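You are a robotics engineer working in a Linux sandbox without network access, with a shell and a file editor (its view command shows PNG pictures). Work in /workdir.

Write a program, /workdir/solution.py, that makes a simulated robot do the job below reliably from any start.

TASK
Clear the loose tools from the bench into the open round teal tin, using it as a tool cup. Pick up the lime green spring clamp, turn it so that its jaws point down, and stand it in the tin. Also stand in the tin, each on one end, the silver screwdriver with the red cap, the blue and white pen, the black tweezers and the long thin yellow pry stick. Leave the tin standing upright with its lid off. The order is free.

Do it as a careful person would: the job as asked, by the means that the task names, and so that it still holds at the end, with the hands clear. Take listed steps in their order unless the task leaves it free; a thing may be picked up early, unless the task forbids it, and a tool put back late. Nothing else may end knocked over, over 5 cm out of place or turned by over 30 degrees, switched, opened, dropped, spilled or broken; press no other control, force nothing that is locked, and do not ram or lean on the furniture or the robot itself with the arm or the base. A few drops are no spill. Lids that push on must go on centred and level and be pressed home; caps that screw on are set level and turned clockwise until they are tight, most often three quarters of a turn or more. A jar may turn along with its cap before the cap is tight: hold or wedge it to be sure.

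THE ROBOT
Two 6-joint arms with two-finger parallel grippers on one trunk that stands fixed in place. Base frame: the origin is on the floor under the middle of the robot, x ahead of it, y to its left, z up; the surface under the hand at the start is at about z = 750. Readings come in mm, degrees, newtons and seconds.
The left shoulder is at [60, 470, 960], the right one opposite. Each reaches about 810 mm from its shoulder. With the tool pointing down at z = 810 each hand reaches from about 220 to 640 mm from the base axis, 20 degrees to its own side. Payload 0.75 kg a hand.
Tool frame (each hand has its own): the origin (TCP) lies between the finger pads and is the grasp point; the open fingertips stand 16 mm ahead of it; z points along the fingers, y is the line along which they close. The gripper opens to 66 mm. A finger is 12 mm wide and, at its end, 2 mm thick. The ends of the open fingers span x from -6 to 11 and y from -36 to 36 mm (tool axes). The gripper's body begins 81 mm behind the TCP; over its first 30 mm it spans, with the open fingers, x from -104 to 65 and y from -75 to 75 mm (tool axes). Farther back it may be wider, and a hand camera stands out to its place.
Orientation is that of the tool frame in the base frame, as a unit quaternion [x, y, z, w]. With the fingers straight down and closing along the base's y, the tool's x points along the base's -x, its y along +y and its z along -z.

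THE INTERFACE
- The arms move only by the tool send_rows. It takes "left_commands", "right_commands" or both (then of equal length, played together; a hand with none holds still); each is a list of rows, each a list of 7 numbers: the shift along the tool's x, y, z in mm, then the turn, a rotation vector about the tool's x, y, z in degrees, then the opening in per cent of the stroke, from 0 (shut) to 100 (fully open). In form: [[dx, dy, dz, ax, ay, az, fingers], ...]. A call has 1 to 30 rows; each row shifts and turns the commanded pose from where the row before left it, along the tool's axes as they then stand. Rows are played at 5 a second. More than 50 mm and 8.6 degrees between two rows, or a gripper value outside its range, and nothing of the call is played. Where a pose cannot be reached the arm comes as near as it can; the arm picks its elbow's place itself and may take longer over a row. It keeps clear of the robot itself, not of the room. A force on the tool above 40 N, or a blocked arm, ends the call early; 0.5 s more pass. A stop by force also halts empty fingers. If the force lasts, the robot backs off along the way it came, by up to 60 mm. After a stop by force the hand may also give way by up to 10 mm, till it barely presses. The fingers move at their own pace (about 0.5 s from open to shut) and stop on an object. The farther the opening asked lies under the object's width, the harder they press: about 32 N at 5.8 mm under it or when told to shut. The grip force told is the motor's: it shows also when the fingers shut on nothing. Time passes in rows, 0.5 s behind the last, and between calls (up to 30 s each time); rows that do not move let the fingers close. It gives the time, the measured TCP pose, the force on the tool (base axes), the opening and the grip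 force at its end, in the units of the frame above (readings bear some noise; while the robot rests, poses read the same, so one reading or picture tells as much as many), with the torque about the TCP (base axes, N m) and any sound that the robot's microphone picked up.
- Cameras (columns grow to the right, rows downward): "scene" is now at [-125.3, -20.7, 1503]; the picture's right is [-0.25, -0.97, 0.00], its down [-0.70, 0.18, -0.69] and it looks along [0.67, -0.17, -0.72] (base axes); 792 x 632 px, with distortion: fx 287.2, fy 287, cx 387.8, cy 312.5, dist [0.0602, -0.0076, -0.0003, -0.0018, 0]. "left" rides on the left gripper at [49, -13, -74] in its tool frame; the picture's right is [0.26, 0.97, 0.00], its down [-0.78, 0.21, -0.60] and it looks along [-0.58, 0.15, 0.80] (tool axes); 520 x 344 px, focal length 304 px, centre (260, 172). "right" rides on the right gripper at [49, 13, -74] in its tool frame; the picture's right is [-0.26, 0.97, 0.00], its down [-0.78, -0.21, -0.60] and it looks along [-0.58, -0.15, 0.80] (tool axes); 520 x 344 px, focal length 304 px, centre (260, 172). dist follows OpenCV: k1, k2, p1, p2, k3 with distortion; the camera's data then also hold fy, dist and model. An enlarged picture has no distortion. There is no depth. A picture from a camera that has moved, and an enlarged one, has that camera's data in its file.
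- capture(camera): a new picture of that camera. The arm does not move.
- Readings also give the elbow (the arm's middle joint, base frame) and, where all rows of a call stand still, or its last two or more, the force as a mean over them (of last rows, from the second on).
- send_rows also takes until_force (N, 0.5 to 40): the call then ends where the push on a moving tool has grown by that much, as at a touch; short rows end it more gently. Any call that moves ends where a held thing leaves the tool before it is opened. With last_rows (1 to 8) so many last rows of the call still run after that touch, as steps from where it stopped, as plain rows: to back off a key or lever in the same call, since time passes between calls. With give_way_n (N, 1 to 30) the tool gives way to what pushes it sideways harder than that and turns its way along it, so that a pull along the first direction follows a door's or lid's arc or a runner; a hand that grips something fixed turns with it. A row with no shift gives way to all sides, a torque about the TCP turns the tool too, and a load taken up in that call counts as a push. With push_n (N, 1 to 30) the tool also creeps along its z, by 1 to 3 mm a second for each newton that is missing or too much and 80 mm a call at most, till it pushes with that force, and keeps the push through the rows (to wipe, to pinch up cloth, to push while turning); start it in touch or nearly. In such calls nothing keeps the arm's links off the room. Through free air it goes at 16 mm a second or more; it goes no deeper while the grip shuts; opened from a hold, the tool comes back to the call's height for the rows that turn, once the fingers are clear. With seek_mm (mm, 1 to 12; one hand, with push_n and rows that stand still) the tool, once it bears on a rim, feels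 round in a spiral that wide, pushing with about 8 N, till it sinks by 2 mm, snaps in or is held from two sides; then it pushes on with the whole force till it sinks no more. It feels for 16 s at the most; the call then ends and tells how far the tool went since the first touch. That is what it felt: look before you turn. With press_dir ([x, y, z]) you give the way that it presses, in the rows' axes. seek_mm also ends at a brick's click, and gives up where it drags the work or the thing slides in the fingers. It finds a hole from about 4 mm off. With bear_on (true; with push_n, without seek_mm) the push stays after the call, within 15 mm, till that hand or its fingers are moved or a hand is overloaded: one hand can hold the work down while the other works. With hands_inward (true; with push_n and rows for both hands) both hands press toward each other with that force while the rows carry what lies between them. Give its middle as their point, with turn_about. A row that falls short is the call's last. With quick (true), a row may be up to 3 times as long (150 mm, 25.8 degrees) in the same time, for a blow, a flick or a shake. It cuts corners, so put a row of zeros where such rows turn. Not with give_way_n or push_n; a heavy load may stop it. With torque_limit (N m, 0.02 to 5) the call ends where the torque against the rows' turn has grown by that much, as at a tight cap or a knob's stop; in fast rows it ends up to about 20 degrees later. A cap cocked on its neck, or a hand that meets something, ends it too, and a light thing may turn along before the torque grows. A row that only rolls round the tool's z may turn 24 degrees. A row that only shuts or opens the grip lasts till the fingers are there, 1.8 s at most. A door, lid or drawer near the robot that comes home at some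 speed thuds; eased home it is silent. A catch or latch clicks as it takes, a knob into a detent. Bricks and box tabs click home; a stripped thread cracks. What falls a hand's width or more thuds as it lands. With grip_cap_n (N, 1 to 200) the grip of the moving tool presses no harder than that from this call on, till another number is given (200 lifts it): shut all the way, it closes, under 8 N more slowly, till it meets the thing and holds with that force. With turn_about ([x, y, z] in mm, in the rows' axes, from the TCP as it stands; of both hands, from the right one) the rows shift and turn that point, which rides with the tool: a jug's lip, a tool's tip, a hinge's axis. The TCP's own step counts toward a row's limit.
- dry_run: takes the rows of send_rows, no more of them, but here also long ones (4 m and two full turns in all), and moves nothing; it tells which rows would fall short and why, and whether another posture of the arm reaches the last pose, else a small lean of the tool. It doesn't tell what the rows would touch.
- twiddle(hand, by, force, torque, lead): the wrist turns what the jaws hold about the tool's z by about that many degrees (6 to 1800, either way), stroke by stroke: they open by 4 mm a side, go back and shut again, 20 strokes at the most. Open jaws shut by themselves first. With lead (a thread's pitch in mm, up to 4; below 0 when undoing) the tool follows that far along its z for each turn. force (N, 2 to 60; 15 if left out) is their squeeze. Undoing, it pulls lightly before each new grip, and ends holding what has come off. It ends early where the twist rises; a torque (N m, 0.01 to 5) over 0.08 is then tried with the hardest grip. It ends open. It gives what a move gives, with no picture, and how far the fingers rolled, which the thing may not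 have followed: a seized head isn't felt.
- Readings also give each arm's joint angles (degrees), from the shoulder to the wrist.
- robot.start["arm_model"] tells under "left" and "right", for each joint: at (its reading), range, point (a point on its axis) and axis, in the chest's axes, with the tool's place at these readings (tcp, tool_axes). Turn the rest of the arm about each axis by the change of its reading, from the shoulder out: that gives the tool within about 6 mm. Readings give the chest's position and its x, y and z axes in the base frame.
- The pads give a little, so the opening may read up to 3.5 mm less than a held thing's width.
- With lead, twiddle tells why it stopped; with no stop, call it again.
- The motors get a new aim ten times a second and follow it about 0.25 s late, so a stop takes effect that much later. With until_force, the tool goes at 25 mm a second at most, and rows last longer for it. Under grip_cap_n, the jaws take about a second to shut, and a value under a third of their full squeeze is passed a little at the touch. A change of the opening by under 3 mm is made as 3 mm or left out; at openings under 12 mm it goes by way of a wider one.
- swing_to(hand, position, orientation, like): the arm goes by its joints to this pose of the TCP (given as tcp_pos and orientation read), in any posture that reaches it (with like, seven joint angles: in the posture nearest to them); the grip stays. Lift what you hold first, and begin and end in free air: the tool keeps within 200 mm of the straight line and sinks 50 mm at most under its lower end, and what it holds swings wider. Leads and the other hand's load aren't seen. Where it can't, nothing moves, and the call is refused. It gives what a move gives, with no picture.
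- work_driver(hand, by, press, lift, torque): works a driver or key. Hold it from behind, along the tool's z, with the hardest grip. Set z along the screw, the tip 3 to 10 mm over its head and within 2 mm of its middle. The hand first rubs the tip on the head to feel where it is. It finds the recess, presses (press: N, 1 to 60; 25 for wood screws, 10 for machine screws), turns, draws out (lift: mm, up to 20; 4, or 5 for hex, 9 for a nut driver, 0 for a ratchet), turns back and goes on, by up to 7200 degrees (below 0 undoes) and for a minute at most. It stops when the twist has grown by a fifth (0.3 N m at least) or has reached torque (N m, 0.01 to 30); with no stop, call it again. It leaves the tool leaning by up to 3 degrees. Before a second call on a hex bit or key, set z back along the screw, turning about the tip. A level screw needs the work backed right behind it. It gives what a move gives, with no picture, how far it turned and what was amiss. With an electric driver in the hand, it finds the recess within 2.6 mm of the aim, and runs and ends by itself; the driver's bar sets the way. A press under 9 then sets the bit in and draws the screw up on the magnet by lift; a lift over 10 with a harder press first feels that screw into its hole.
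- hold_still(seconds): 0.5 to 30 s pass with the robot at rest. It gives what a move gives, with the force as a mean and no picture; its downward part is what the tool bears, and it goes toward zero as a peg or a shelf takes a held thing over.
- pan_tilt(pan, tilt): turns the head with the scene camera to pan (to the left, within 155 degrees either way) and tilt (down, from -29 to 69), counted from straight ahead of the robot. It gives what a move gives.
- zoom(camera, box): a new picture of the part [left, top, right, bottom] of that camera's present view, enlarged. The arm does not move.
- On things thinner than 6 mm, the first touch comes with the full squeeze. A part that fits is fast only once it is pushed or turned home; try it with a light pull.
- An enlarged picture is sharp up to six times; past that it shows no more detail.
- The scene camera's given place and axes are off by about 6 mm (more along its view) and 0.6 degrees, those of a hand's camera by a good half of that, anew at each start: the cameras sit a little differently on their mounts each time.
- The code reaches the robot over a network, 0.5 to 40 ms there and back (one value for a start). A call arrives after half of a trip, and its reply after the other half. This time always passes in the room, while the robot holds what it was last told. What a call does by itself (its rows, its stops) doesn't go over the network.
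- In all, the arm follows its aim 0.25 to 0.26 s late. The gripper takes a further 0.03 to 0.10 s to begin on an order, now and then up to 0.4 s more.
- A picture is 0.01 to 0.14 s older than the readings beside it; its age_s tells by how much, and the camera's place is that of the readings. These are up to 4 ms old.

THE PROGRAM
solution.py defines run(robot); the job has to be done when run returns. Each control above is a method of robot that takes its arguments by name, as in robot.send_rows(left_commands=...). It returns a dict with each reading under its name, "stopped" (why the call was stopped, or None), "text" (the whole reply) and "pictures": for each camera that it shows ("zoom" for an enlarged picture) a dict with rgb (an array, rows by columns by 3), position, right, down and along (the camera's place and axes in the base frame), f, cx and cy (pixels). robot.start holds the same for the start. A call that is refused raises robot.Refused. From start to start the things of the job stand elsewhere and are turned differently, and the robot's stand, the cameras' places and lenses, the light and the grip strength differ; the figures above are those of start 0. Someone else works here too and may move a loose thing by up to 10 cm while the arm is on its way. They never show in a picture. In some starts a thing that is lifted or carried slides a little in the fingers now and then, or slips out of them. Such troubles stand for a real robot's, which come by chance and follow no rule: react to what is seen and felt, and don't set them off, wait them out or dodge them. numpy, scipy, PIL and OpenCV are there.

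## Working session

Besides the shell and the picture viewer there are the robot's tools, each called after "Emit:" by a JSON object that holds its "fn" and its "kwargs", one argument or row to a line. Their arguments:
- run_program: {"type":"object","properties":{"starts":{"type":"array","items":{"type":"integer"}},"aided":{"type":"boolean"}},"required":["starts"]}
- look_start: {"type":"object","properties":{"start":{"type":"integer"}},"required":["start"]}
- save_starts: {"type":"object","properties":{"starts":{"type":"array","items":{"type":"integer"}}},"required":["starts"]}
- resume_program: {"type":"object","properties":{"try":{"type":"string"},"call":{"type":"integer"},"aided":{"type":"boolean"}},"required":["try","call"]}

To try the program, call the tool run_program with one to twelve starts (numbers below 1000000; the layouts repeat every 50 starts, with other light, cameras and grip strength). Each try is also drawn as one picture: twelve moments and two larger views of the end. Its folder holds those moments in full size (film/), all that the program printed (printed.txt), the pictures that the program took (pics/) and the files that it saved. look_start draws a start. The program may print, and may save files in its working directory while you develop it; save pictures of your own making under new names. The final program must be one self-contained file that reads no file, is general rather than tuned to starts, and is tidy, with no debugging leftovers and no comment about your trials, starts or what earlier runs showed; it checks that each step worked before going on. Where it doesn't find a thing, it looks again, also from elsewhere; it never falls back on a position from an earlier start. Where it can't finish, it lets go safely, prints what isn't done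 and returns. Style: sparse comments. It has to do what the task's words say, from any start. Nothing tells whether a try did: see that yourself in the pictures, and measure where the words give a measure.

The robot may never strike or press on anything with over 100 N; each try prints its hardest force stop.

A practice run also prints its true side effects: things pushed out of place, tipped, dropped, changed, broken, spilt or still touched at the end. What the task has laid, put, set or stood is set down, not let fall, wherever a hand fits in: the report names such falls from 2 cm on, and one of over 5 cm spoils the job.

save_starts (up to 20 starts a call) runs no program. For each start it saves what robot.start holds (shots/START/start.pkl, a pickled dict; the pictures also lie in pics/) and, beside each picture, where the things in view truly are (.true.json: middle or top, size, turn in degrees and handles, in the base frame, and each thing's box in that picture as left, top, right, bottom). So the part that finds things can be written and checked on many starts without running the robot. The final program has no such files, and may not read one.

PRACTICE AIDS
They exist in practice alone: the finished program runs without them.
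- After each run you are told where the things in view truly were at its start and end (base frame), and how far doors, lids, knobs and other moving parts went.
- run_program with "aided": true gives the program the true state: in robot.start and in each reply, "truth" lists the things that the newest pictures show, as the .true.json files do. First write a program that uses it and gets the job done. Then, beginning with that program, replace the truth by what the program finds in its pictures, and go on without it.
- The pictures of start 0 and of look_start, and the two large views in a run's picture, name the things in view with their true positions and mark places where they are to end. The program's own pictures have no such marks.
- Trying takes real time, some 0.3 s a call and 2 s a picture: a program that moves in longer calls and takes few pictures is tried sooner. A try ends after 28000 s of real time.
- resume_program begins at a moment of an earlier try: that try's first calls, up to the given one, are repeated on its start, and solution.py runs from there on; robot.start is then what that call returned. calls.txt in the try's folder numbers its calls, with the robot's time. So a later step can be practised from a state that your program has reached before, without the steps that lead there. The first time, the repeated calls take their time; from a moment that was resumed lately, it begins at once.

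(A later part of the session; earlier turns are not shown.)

```bash
cd /workdir && cat src/plan.py
```

```text
# ---------------------------------------------------------------- planning

# The head of a tool is its jaws or its point. "grips" gives, for head down (1) and tail down (-1), how far
# above the lower end it is held. They go in by length and are held high, so that the hand stays above the rest.
# The thin stick comes last, so that the others keep it from slanting across the whole tin.
# The screwdriver is held by its cap, which could otherwise hook over an opened finger.
TOOLS = {
    "clamp": dict(length=77, half_width=17, height=10, opening=52, grips={1: 70}, tilts=(17, 33)),
    "tweezers": dict(length=112, half_width=5, height=8, opening=30, grips={1: 92, -1: 86}, tilts=(12, 33)),
    "screwdriver": dict(length=128, half_width=5, height=9, opening=32, grips={1: 121}, tilts=(12, 33)),
    "pen": dict(length=136, half_width=5, height=10, opening=32, grips={1: 116, -1: 114}, tilts=(12, 33)),
    "stick": dict(length=124, half_width=3, height=5, opening=26, grips={1: 113, -1: 108}, tilts=(12, 33)),
}
CLAMP_ARM = ((0, 31, 77), (2.5, 4.5, 15))
HANDLE_SPREAD, HANDLE_SPLAY = 13.0, 13.0
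AZIMUTHS = (45, 52, 60, 68, 76, 84)
CHART_CORNER, CHART_CELL, CHART_SIZE = np.array([190.0, -600.0, BENCH]), 6.0, (112, 216, 36)
EQUIPMENT_HEIGHT = 126
OUT_OF_REACH = 100.0


class Lying:
    """A tool on the bench: its middle and the direction from its tail to its head.
    A clamp on its edge has one handle above the other."""

    def __init__(self, name, middle, axis, on_edge=False):
        self.name, self.spec, self.on_edge = name, TOOLS[name], on_edge
        self.middle = np.array([middle[0], middle[1], BENCH + self.spec["height"] / 2])
        self.axis = unit([axis[0], axis[1], 0.0])

    def gap(self, points):
        """Distance of points from the tool's outline, seen from above."""
        d = (points - self.middle)[..., :2]
        along = np.clip(d @ self.axis[:2], -self.spec["length"] / 2, self.spec["length"] / 2)
        return np.linalg.norm(d - along[..., None] * self.axis[:2], axis=-1) - self.spec["half_width"]

    def points(self):
        return self.middle + np.linspace(-0.5, 0.5, 9)[:, None] * self.spec["length"] * self.axis


class Upright:
    """A tool on its end: its foot, the direction up along it and, for the clamp, the direction across it."""

    def __init__(self, name, end, foot, rise, across=None):
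        self.name, self.spec, self.end = name, TOOLS[name], end
        self.foot, self.rise, self.across = foot, unit(rise), across
        self.thickness = min(self.spec["half_width"], 5)

    def points(self):
        along = np.arange(2, self.spec["length"] + 1, 4.0)[:, None]
        line = self.foot + along * self.rise
        if self.name != "clamp":
            return line
        spread = np.interp(along, *CLAMP_ARM) * self.across
        return np.concatenate([line - spread, line, line + spread])


def pillar_gap(points, centre, radius, top):
    side = np.linalg.norm(points[..., :2] - centre[:2], axis=-1) - radius
    above = points[..., 2] - top
    return np.where((side > 0) & (above > 0), np.hypot(side, above), np.maximum(side, above))


def chart_value(chart, points):
    cells = np.clip(np.rint((points - CHART_CORNER) / CHART_CELL).astype(int), 0, np.array(CHART_SIZE) - 1)
    return chart[tuple(np.moveaxis(cells, -1, 0)[:chart.ndim])]


class Bench:
    """What is known of the work area. Room is a chart of the distance from the edge of the free top,
    and headroom one of the distance from the equipment."""

    def __init__(self):
        self.tin = self.lid = self.bare = self.room = self.headroom = None
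        self.lying, self.standing = {}, {}

    def contents(self, above=-np.inf):
        """Points along the tools in the tin, and the tools' half thickness there."""
        rows = [np.append(p, t.thickness) for t in self.standing.values() for p in t.points() if p[2] > above]
        rows = np.array(rows).reshape(-1, 4)
        return rows[:, :3], rows[:, 3]

    def top(self):
        return self.contents()[0][:, 2].max(initial=TIN_RIM)

    def gap(self, points, crowded=False):
        """Distance of points from the robot's stand, the equipment and the tin.
        Crowded adds the room that the tools will take up when the tin is full."""
        x, z = points[..., 0], points[..., 2]
        gap = np.minimum(np.maximum(x - 200, z - 850), chart_value(self.headroom, points))
        gap = np.minimum(gap, pillar_gap(points, self.tin, TIN_RADIUS + 2, TIN_RIM))
        if crowded:
            fan = np.interp(z, (TIN_RIM, TIN_RIM + 45), (TIN_RADIUS, 56))
            gap = np.minimum(gap, pillar_gap(points, self.tin, fan, TIN_FLOOR + 125))
        return gap

    def flat_gap(self, points, but):
        """Distance, seen from above, from the lid and from the lying tools but one."""
        gaps = [t.gap(points) for name, t in self.lying.items() if name != but]
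        if self.lid is not None:
            gaps.append(np.linalg.norm(points[..., :2] - self.lid[:2], axis=-1) - LID_RADIUS)
        return np.min(gaps, axis=0) if gaps else np.full(points.shape[:-1], np.inf)


def placed(points, p, R):
    return p[..., None, :] + points @ np.swapaxes(R, -1, -2)


def contents_gap(bench, p, R, opening):
    points, radius = bench.contents(above=TIN_RIM)
    if not len(points):
        return np.full(p.shape[:-1], np.inf)
    return (box_gap(np.concatenate(hand_boxes(opening)), (points[::2] - p[..., None, :]) @ R) - radius[::2]).min(-1)


def hand_gap(bench, p, R, opening, crowded=False):
    fingers, body = (placed(box_points(boxes), p, R) for boxes in hand_boxes(opening))
    gap = np.minimum(bench.gap(fingers, crowded).min(-1), bench.gap(body, crowded).min(-1))
    gap = np.minimum(gap, contents_gap(bench, p, R, opening) - 6)
    return np.minimum(gap, body[..., 2].min(-1) - BENCH - 4)


class Grasp:
    """Tilt leans the fingers toward the end that will be the foot, roll leans them sideways, and skew is an angle
    to the tool that the closing fingers take up by turning it. Aside moves them over to one of the clamp's handles.
    Foot and toward are the held tool's foot and its direction toward the foot, in the tool frame."""

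    def __init__(self, hand, name, end, reach, aside, tilt, roll=0, skew=0, opening=0, cost=0):
        self.hand, self.name, self.end, self.reach, self.aside = hand, name, end, reach, aside
        self.tilt, self.roll, self.skew, self.opening, self.cost = tilt, roll, skew, opening, cost
        self.toward, up = turn("y", -tilt) @ [1, 0, 0], turn("y", -tilt) @ [0, 0, -1]
        lift = TOOLS[name]["height"] / 2 - tip_height(tilt, 0, 0)
        self.foot = FINGERTIP + lift * up + reach * self.toward

    def pose(self, tool):
        return grasp_pose(tool, self.end, self.reach, self.aside, self.tilt, self.roll, self.skew, self.opening)

    def laying_pose(self, tool):
        return grasp_pose(tool, self.end, self.reach, self.aside, self.tilt, 0, 0, 0)

    def load(self):
        return self.foot - np.linspace(0, 1, 7)[:, None] * TOOLS[self.name]["length"] * self.toward

    def hanging(self, p, R):
        return Upright(self.name, self.end, p + R @ self.foot, -R @ self.toward, R[:, 1])

    def upright(self, azimuth, lean):
        """Orientation that points the held tool down, its top leaning by the level vector lean."""
        level = aligning(self.toward, [1, 0, 0])
        return spin(np.cross(UP, lean)) @ turn("z", SIDE[self.hand] * azimuth) @ turn("y", 90) @ level


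def tip_height(tilt, roll, opening):
    """Height of the middle between the fingertips when the lowest corner touches the bench."""
    return 6 * np.abs(np.sin(np.radians(tilt))) + (opening / 2 + 2) * np.abs(np.sin(np.radians(roll)))


def grasp_pose(tool, end, reach, aside, tilt, roll, skew, opening):
    toward = np.expand_dims(end, -1) * tool.axis
    spot = tool.middle + np.expand_dims(tool.spec["length"] / 2 - reach, -1) * toward
    spot += np.expand_dims(aside, -1) * np.cross(UP, tool.axis)
    spot[..., 2] = BENCH + tip_height(tilt, roll, opening)
    yaw = bearing(toward) + skew - HANDLE_SPLAY * np.sign(aside)
    R = turn("z", yaw) @ turn("x", 180 + np.asarray(roll)) @ turn("y", tilt)
    return spot - R @ FINGERTIP, R


def strain(q):
    """Cost of a posture near the ends of the arm's reach."""
    return np.maximum(0, 45 - q[..., 2]) * 0.15 + np.maximum(0, 32 - q[..., 4]) * 0.25


def grasp_choices(name, final):
    """Rows of end, reach, aside, tilt, roll, skew, opening and cost.
    Final grasps suit the tin, the others only move the tool."""
    spec = TOOLS[name]
    length, opening = spec["length"], spec["opening"]
    if final:
        holds = [(end, reach, 0, opening, 0.4 * (end < 0)) for end, reach in spec["grips"].items()]
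        tilts, usual, rolls = np.linspace(*spec["tilts"], 4), spec["tilts"][0] + 6, range(-12, 13, 6)
        skews = (-12, 0, 12) if name in ("clamp", "screwdriver") else range(-24, 25, 12)
    else:
        spots = [(part * length, 0, opening, 12 * abs(part - 0.5)**2) for part in (0.2, 0.35, 0.5, 0.65, 0.8)]
        if name == "clamp":
            spots = [(34, 0, 40, 0), (69, HANDLE_SPREAD, 19, 2.5), (69, -HANDLE_SPREAD, 19, 2.5)]
        holds = [(end, s if end > 0 else length - s, *rest) for end in (1, -1) for s, *rest in spots]
        tilts, usual, rolls, skews = (-44, -36, -24, -12, 0, 12, 24, 33, 38), 0, range(-24, 25, 4), range(-42, 43, 14)
    return np.array([(end, reach, aside, tilt, roll, skew, min(width + 0.5 * abs(skew), 64), cost + 0.03 * abs(tilt - usual))
                     for end, reach, aside, width, cost in holds for tilt in tilts for roll in rolls for skew in skews
                     if not aside or abs(skew) < 15], float)


def best_grasps(bench, tool, hand, final, count, crowded=False, misses=0, spare=8):
    """The best grasp of each hold and tilt, in order of cost. After misses, awkward ones cost more and the choice varies."""
    choices = grasp_choices(tool.name, final)
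    end, reach, aside, tilt, roll, skew, openings, cost = choices.T
    p, R = grasp_pose(tool, end, reach, aside, tilt, roll, skew, openings)
    q, above = ik(hand, p, R), ik(hand, p + 50 * UP, R)
    # Rolled, the upper finger may pass over the tool. Tilted backward, the camera sees it at a grazing angle.
    perch = openings * np.sin(np.radians(roll)) / tool.spec["height"]
    awkward = 5 * perch**2 + 0.003 * roll**2 + 0.005 * np.minimum(0, tilt + 6)**2
    awkward += (0.006 if tool.name == "clamp" else 0.003) * skew**2
    kinds = np.unique(choices[:, :4], axis=0, return_inverse=True)[1].ravel()
    cost = cost + (1 + misses) * awkward + 5 * misses * RANDOM.random(len(kinds))[kinds] + strain(q)
    ok = np.flatnonzero(in_range(q, 3) & in_range(above, 2) & (awkward < 14))
    found, limit = {}, np.inf
    for i in ok[np.argsort(cost[ok])]:
        rival = min(limit, found[kinds[i]].cost) if kinds[i] in found else limit
        if cost[i] >= rival:
            continue
        gap = hand_gap(bench, p[i] + np.outer([0, 25, 50], UP), R[i], openings[i], crowded).min()
        tips = placed(box_points(hand_boxes(openings[i])[0]), p[i], R[i])
        room = bench.flat_gap(tips[tips[:, 2] < BENCH + 14], tool.name).min()
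        total = cost[i] + 0.2 * max(0, 24 - gap) + 0.3 * max(0, 12 - room)
        if gap > spare and room > spare - 5 and total < rival:
            found[kinds[i]] = Grasp(hand, tool.name, *choices[i, :7], total)
            limit = sorted([g.cost for g in found.values()] + [np.inf] * count)[count - 1]
    return sorted(found.values(), key=lambda g: g.cost)[:count]


def path_strain(q, margin=0.0):
    """Cost of the worst of the postures along the first axis."""
    beyond = overreach(q, margin)
    return (strain(q) + beyond + OUT_OF_REACH * (beyond > 0)).max(0)


def azimuth_costs(bench, grasp):
    """For each side from which the hand may come at the tin, how hard that is for the arm."""
    spots = bench.tin + np.array([[-15, 0, 3], [12, 0, 3], [0, 0, 70], [-10, 0, 150], [25, 0, 150]])
    R = np.array([grasp.upright(azimuth, np.array([12.0, 0, 0])) for azimuth in AZIMUTHS])
    return path_strain(ik(grasp.hand, spots[:, None] - R @ grasp.foot, R), 4) + 0.04 * np.abs(np.array(AZIMUTHS) - 64)


def free_lines(bench, name, blocked):
    """The clearest straight lines into the tin: their feet, leans, directions and costs."""
    floor = np.append(bench.tin[:2], TIN_FLOOR)
    radius = min(TOOLS[name]["half_width"], 4.5)
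    leans = np.array([size * heading(way) for size in (5, 10, 15, 20) for way in range(-90, 91, 15)])
    steps = np.arange(-20, 21, 2.5)
    feet = np.array([(x, y, 0) for x in steps for y in steps if np.hypot(x, y) < TIN_BORE - radius - 3])
    foot, lean = np.repeat(feet, len(leans), 0), np.tile(leans, (len(feet), 1))
    rise = spin(np.cross(UP, lean)) @ UP
    mouth = (foot + rise * (TIN_RIM - TIN_FLOOR) / rise[:, 2:])[:, :2]
    wall = TIN_BORE - radius - np.maximum(np.linalg.norm(foot, axis=1) - 2, np.linalg.norm(mouth, axis=1))
    cost = 1.2 * np.maximum(0, 7 - wall) + 5 * np.maximum(0, 4 - wall) + 0.06 * np.linalg.norm(foot - [-4, 0, 0], axis=1)
    cost += 0.012 * np.abs(bearing(lean)) + 0.1 * np.maximum(0, 10 - np.linalg.norm(lean, axis=1))
    for tool in bench.standing.values():
        points = tool.points()
        apart = np.linalg.norm(np.cross(points - (floor + foot)[:, None], rise[:, None]), axis=-1) - tool.thickness - radius
        apart = (apart + np.maximum(0, TIN_FLOOR + 10 - points[:, 2])).min(1)
        cost += (1.5 if tool.name == "clamp" else 0.6) * np.maximum(0, 7 - apart)
    for spot in blocked:
        cost += 0.8 * np.maximum(0, 10 - np.linalg.norm(np.cross(spot - floor - foot, rise), axis=-1))
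    best = np.argsort(cost)[:300]
    return floor + foot[best], lean[best], rise[best], cost[best]


def clamp_lines(bench, away, blocked):
    """Lines straight down for the clamp, which is to lean flat on the far wall."""
    foot = np.append(bench.tin[:2], TIN_FLOOR) + np.array([3, -1, -5, 7])[:, None] * away
    cost = np.arange(4.0) + sum(np.maximum(0, 8 - np.linalg.norm((spot - foot)[:, :2], axis=1)) for spot in blocked)
    return foot, np.tile(12 * away, (4, 1)), np.tile(UP, (4, 1)), cost


def way_in(bench, grasp, blocked):
    """A way into the tin for the held tool: its foot's place on the floor, the hand's orientation and the way up."""
    lines = None if grasp.name == "clamp" else free_lines(bench, grasp.name, blocked)
    lifts = np.linspace(0, bench.top() + 30 - TIN_FLOOR, 4)
    options = []
    for azimuth in AZIMUTHS:
        foot, lean, rise, cost = lines or clamp_lines(bench, heading(SIDE[grasp.hand] * azimuth), blocked)
        R = grasp.upright(azimuth, lean)
        p = foot - R @ grasp.foot
        gap = np.min([contents_gap(bench, p + lift * rise, R, 12) for lift in (3, 15, 30)], 0)
        gap = np.minimum(gap, chart_value(bench.headroom, placed(box_points(hand_boxes(40)[1]), p, R)).min(-1) - 8)
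        total = cost + 0.4 * np.maximum(0, 8 - gap) + 0.04 * abs(azimuth - 64)
        total += path_strain(ik(grasp.hand, p + lifts[:, None, None] * rise, R))
        i = total.argmin()
        options.append((total[i], foot[i], R[i], rise[i]))
    return min(options, key=lambda option: option[0])[1:]


def best_final(bench, tool, **options):
    grasps = [grasp for hand in SIDE for grasp in best_grasps(bench, tool, hand, True, 3, **options)]
    for grasp in grasps:
        grasp.cost += azimuth_costs(bench, grasp).min()
    return min((g for g in grasps if g.cost < OUT_OF_REACH), key=lambda g: g.cost, default=None)


def hemmed_in(bench, tool):
    """Whether the tool would be hard to get at with the tin full."""
    if np.linalg.norm(tool.middle - bench.tin) > 220:
        return False
    grasps = [g for hand in SIDE for g in best_grasps(bench, tool, hand, False, 1, crowded=True)]
    return min((g.cost for g in grasps), default=np.inf) > 7


def best_relay(bench, tool, crowded=False, **options):
    """The cost, a grasp, and a free place to lay the tool from which it can be taken to the tin."""
    spec = tool.spec
    xs, ys, angles = np.arange(280, 640, 20.0), np.arange(-320, 420, 25.0), np.arange(0, 360, 15.0)
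    grid = np.stack(np.meshgrid(xs, ys, angles), -1).reshape(-1, 3)
    middles, axes = np.c_[grid[:, :2], np.full(len(grid), tool.middle[2])], heading(grid[:, 2])
    points = middles[:, None] + np.linspace(-0.5, 0.5, 7)[:, None] * spec["length"] * axes[:, None]
    room = np.minimum(bench.flat_gap(points, tool.name), pillar_gap(points, bench.tin, TIN_RADIUS + 15, TIN_RIM))
    room = np.minimum(room, chart_value(bench.room, points)).min(-1) - spec["half_width"]
    free = room > 14
    spots = Lying(tool.name, tool.middle, tool.axis)
    spots.middle, spots.axis = middles[free], axes[free]
    layout = 0.08 * np.maximum(0, 40 - room[free]) + 0.003 * np.linalg.norm(spots.middle - tool.middle, axis=1)

    def cost_of(grasp, crowded):
        p, R = grasp.laying_pose(spots)
        q = ik(grasp.hand, p, R)
        cost = np.where(in_range(q, 7) & in_range(ik(grasp.hand, p + 50 * UP, R), 5), strain(q - [0, 0, 8, 0, 0, 0]), np.inf)
        ok = np.isfinite(cost)
        gap = np.minimum(*(hand_gap(bench, p[ok] + lift * UP, R[ok], spec["opening"], crowded) for lift in (0, 45)))
        cost[ok] += np.where(gap > 16, 0.15 * np.maximum(0, 36 - gap), np.inf)
        return cost

    onward = np.full(len(layout), np.inf)
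    for hand in SIDE:
        for end, reach in spec["grips"].items():
            grasp = Grasp(hand, tool.name, end, reach, 0, spec["tilts"][0] + 4)
            at_tin = azimuth_costs(bench, grasp).min()
            if at_tin < OUT_OF_REACH:
                onward = np.minimum(onward, at_tin + 0.4 * (end < 0) + cost_of(grasp, crowded))
    # A place that both hands can reach will also do, at the price of a second move.
    second_move = 3 + 0.02 * np.linalg.norm(spots.middle[:, :2] - [380, 0], axis=1)
    onward = np.minimum(onward, onward.min(initial=np.inf) + second_move)
    best = (np.inf, None, None)
    for grasp in [grasp for hand in SIDE for grasp in best_grasps(bench, tool, hand, False, 8, **options)]:
        total = grasp.cost + layout + onward + cost_of(grasp, False)
        if len(total) and total.min() < best[0]:
            i = total.argmin()
            best = (total[i], grasp, Lying(tool.name, spots.middle[i], spots.axis[i]))
    return best


def tipping_stroke(bench, hand, R, tool):
    """The ends of a push with shut fingers across the upper handle of a clamp on its edge, toward the freer side."""
    handle = (tool.middle - 25 * tool.axis) * [1, 1, 0] + (BENCH + 19) * UP
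    ways = np.outer([-1, 1], np.cross(UP, tool.axis))
    strokes = handle + np.array([-28, 22])[:, None] * ways[:, None] - R @ FINGERTIP
    room = np.minimum(bench.flat_gap(handle + 30 * ways, tool.name), hand_gap(bench, strokes, R, 0).min(1))
    return strokes[(room - overreach(ik(hand, strokes, R)).sum(1)).argmax()]


def arm_balls(hand, q):
    """Centres and radii of balls that cover the forearm and the hand."""
    elbow, wrist, p, R = arm_frames(hand, q)
    forearm = elbow[..., None, :] + np.linspace(0, 1, 7)[:, None] * (wrist - elbow)[..., None, :]
    parts = np.array([[0, 0, 0, 38], [0, 0, -45, 55], [0, 0, -96, 78], [-75, 0, -115, 42], [0, 0, -150, 50]], float)
    return np.concatenate([forearm, placed(parts[:, :3], p, R)], -2), np.concatenate([np.full(7, 45.0), parts[:, 3]])


def path_gap(bench, hand, path, opening, load, other):
    """How clear each posture is; other gives the balls of the other arm."""
    p, R = fk(hand, path)
    centres, radii = arm_balls(hand, path)
    tips = placed(box_points(hand_boxes(opening)[0][:1]), p, R)
    gap = np.minimum(hand_gap(bench, p, R, opening), bench.gap(centres[:, 2:7]).min(-1) - 35)
    gap = np.minimum(gap, tips[..., 2].min(-1) - BENCH - 8)
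    gap = np.minimum(gap, (np.linalg.norm(centres[:, :, None] - other[0], axis=-1) - radii[:, None] - other[1]).min((1, 2)))
    if load is not None:
        held = placed(load, p, R)
        gap = np.minimum(gap, np.minimum(bench.gap(held), held[..., 2] - BENCH - 12).min(-1))
        points, _ = bench.contents(above=TIN_RIM)
        if len(points):
            gap = np.minimum(gap, np.linalg.norm(held[:, :, None] - points, axis=-1).min((1, 2)) - 12)
    return gap


def joint_path(hand, stops):
    """Joint angles through the given stops, in steps that fit a row."""
    path = []
    for a, b in zip(stops, stops[1:]):
        p, R = fk(hand, a + np.linspace(0, 1, 41)[:, None] * (b - a))
        turns = np.linalg.norm(spin_of(np.swapaxes(R[:-1], 1, 2) @ R[1:]), axis=1)
        size = np.maximum(np.linalg.norm(np.diff(p, axis=0), axis=1) / 30, turns / 6.5).max()
        n = int(np.ceil(max(40 * size, np.abs(b - a).max() / 7, 1)))
        path += list(a + np.linspace(0, 1, n + 1)[1:, None] * (b - a))


def raised(hand, q, rise):
    """The posture q with the hand higher, and drawn in as far as that needs."""
    p, R = fk(hand, q)
    inward = unit((SHOULDER[hand] - p) * [1, 1, 0])
    for back in (0, 20, 50, 90):
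        higher = ik(hand, p + rise * UP + back * inward, R)
        if in_range(higher) and np.abs(higher - q).max() < 80:
            return higher
    return q - [0, rise / 9, 0, 0, 0, 0]


def route(bench, hand, start, goal, opening, load, other):
    """The lowest way from start to goal that keeps clear; failing that, the clearest."""
    ends = path_gap(bench, hand, np.array([start, goal]), opening, load, other)
    enough = min(30, ends.min() - 2)
    best = (-np.inf, None)
    rises = (0, 40, 80, 130, 190)
    for first, last in sorted(((a, b) for a in rises for b in rises), key=lambda r: max(r) + 0.3 * min(r)):
        stops = [start] + [raised(hand, q, rise) for q, rise in ((start, first), (goal, last)) if rise] + [goal]
        path = joint_path(hand, stops)
        gap = path_gap(bench, hand, path, opening, load, other)
        # Away from its ends a way must be well clear, however tight the ends are.
        p = fk(hand, path)[0]
        away = np.minimum(np.linalg.norm(p - p[0], axis=1), np.linalg.norm(p - p[-1], axis=1))
        spare = (gap - np.minimum(30, enough + 0.2 * away)).min()
        if spare >= 0:
            return path
        if spare > best[0]:
            best = (spare, path)
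    return best[1]


def watch_posture(bench, hand, target):
    """A posture in which the free hand's camera sees the target from the side, between its open fingers."""
    offset = np.array([49.0, 13 * SIDE[hand], -74.0])
    sight = unit(FINGERTIP + [-6, 0, 0] - offset)
    best = (np.inf, None)
    for azimuth in (35, 45, 55, 65, 75, 85):
        for dip in (22, 30, 38):
            for distance in (260, 290, 330, 380):
                look = turn("z", SIDE[hand] * azimuth) @ turn("y", dip) @ [1, 0, 0]
                R = turn("z", SIDE[hand] * azimuth) @ turn("y", 90 + dip + 30)
                R = aligning(R @ sight, look) @ R
                p = target - distance * look - R @ offset
                q = ik(hand, p, R)
                cost = strain(q) + 0.05 * abs(azimuth - 80) + 0.02 * distance + 0.08 * abs(dip - 38)
                if cost < best[0] and in_range(q, 3) and hand_gap(bench, p, R, 66, True) > 25:
                    best = (cost, q)
    return best[1]
```

```bash
cd /workdir && sed -i '1s/.*/"""Stands the clamp, tweezers, screwdriver, pen and pry stick in the teal tin."""/' src/kin.py && ./build.sh final && cp solution.py final_049.py && rm -rf src_049 && cp -r src src_049 && md5sum solution.py && head -3 solution.py && cat fin.py && python -c "
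import numpy as np
r=np.random.default_rng(20261228)
lay=r.permutation(50); s=[int(l+50*r.integers(20,19999)) for l in lay]
for i in range(5): print(s[10*i:10*i+10], [x%50 for x in s[10*i:10*i+10]])"
```

```text
97f422500d24edd825067e32afa5e9f5  solution.py
"""Stands the clamp, tweezers, screwdriver, pen and pry stick in the teal tin."""
import contextlib
import itertools
"""End close-ups of final-build tries: the last tin zoom and the last hand picture -> v/a.png"""
import sys,glob,json,cv2,numpy as np
tiles=[]
for d in sys.argv[1:]:
    fs=sorted(glob.glob(d+'/pics/*.png'),key=lambda f:int(f.split('/')[-1].split('_')[0]))
    i=max(k for k,f in enumerate(fs) if f.endswith(('left.png','right.png')))
    j=max(k for k in range(i) if fs[k].endswith('zoom.png'))
    for f in (fs[j],fs[i]):
        a=cv2.imread(f); h,w=a.shape[:2]
        if 'zoom' in f: a=a[:, (w-h)//2:(w+h)//2]
        else: a=a[:, (w-h)//2:(w+h)//2][::-1,::-1]
        a=cv2.resize((255*(a/255.)**0.75).astype(np.uint8),(380,380),interpolation=cv2.INTER_AREA)
        cv2.putText(a,d.split('start')[1],(5,25),0,0.8,(0,255,255),2); tiles.append(a)
cols=4
while len(tiles)%cols: tiles.append(np.zeros_like(tiles[0]))
cv2.imwrite('v/a.png',np.vstack([np.hstack(tiles[i:i+cols]) for i in range(0,len(tiles),cols)]))
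[416142, 369191, 100843, 290344, 355895, 89234, 489062, 731624, 91351, 302747] [42, 41, 43, 44, 45, 34, 12, 24, 1, 47]
[752819, 90280, 9025, 929487, 249778, 777068, 678866, 4600, 281804, 648555] [19, 30, 25, 37, 28, 18, 16, 0, 4, 5]
[203217, 919307, 340863, 846258, 83220, 580302, 780799, 843539, 188881, 391683] [17, 7, 13, 8, 20, 2, 49, 39, 31, 33]
[158688, 354727, 880735, 818460, 115986, 161826, 787303, 336606, 371046, 586198] [38, 27, 35, 10, 36, 26, 3, 6, 46, 48]
[399073, 118361, 290665, 132629, 106490, 492314, 183259, 677922, 212771, 273332] [23, 11, 15, 29, 40, 14, 9, 22, 21, 32]
```

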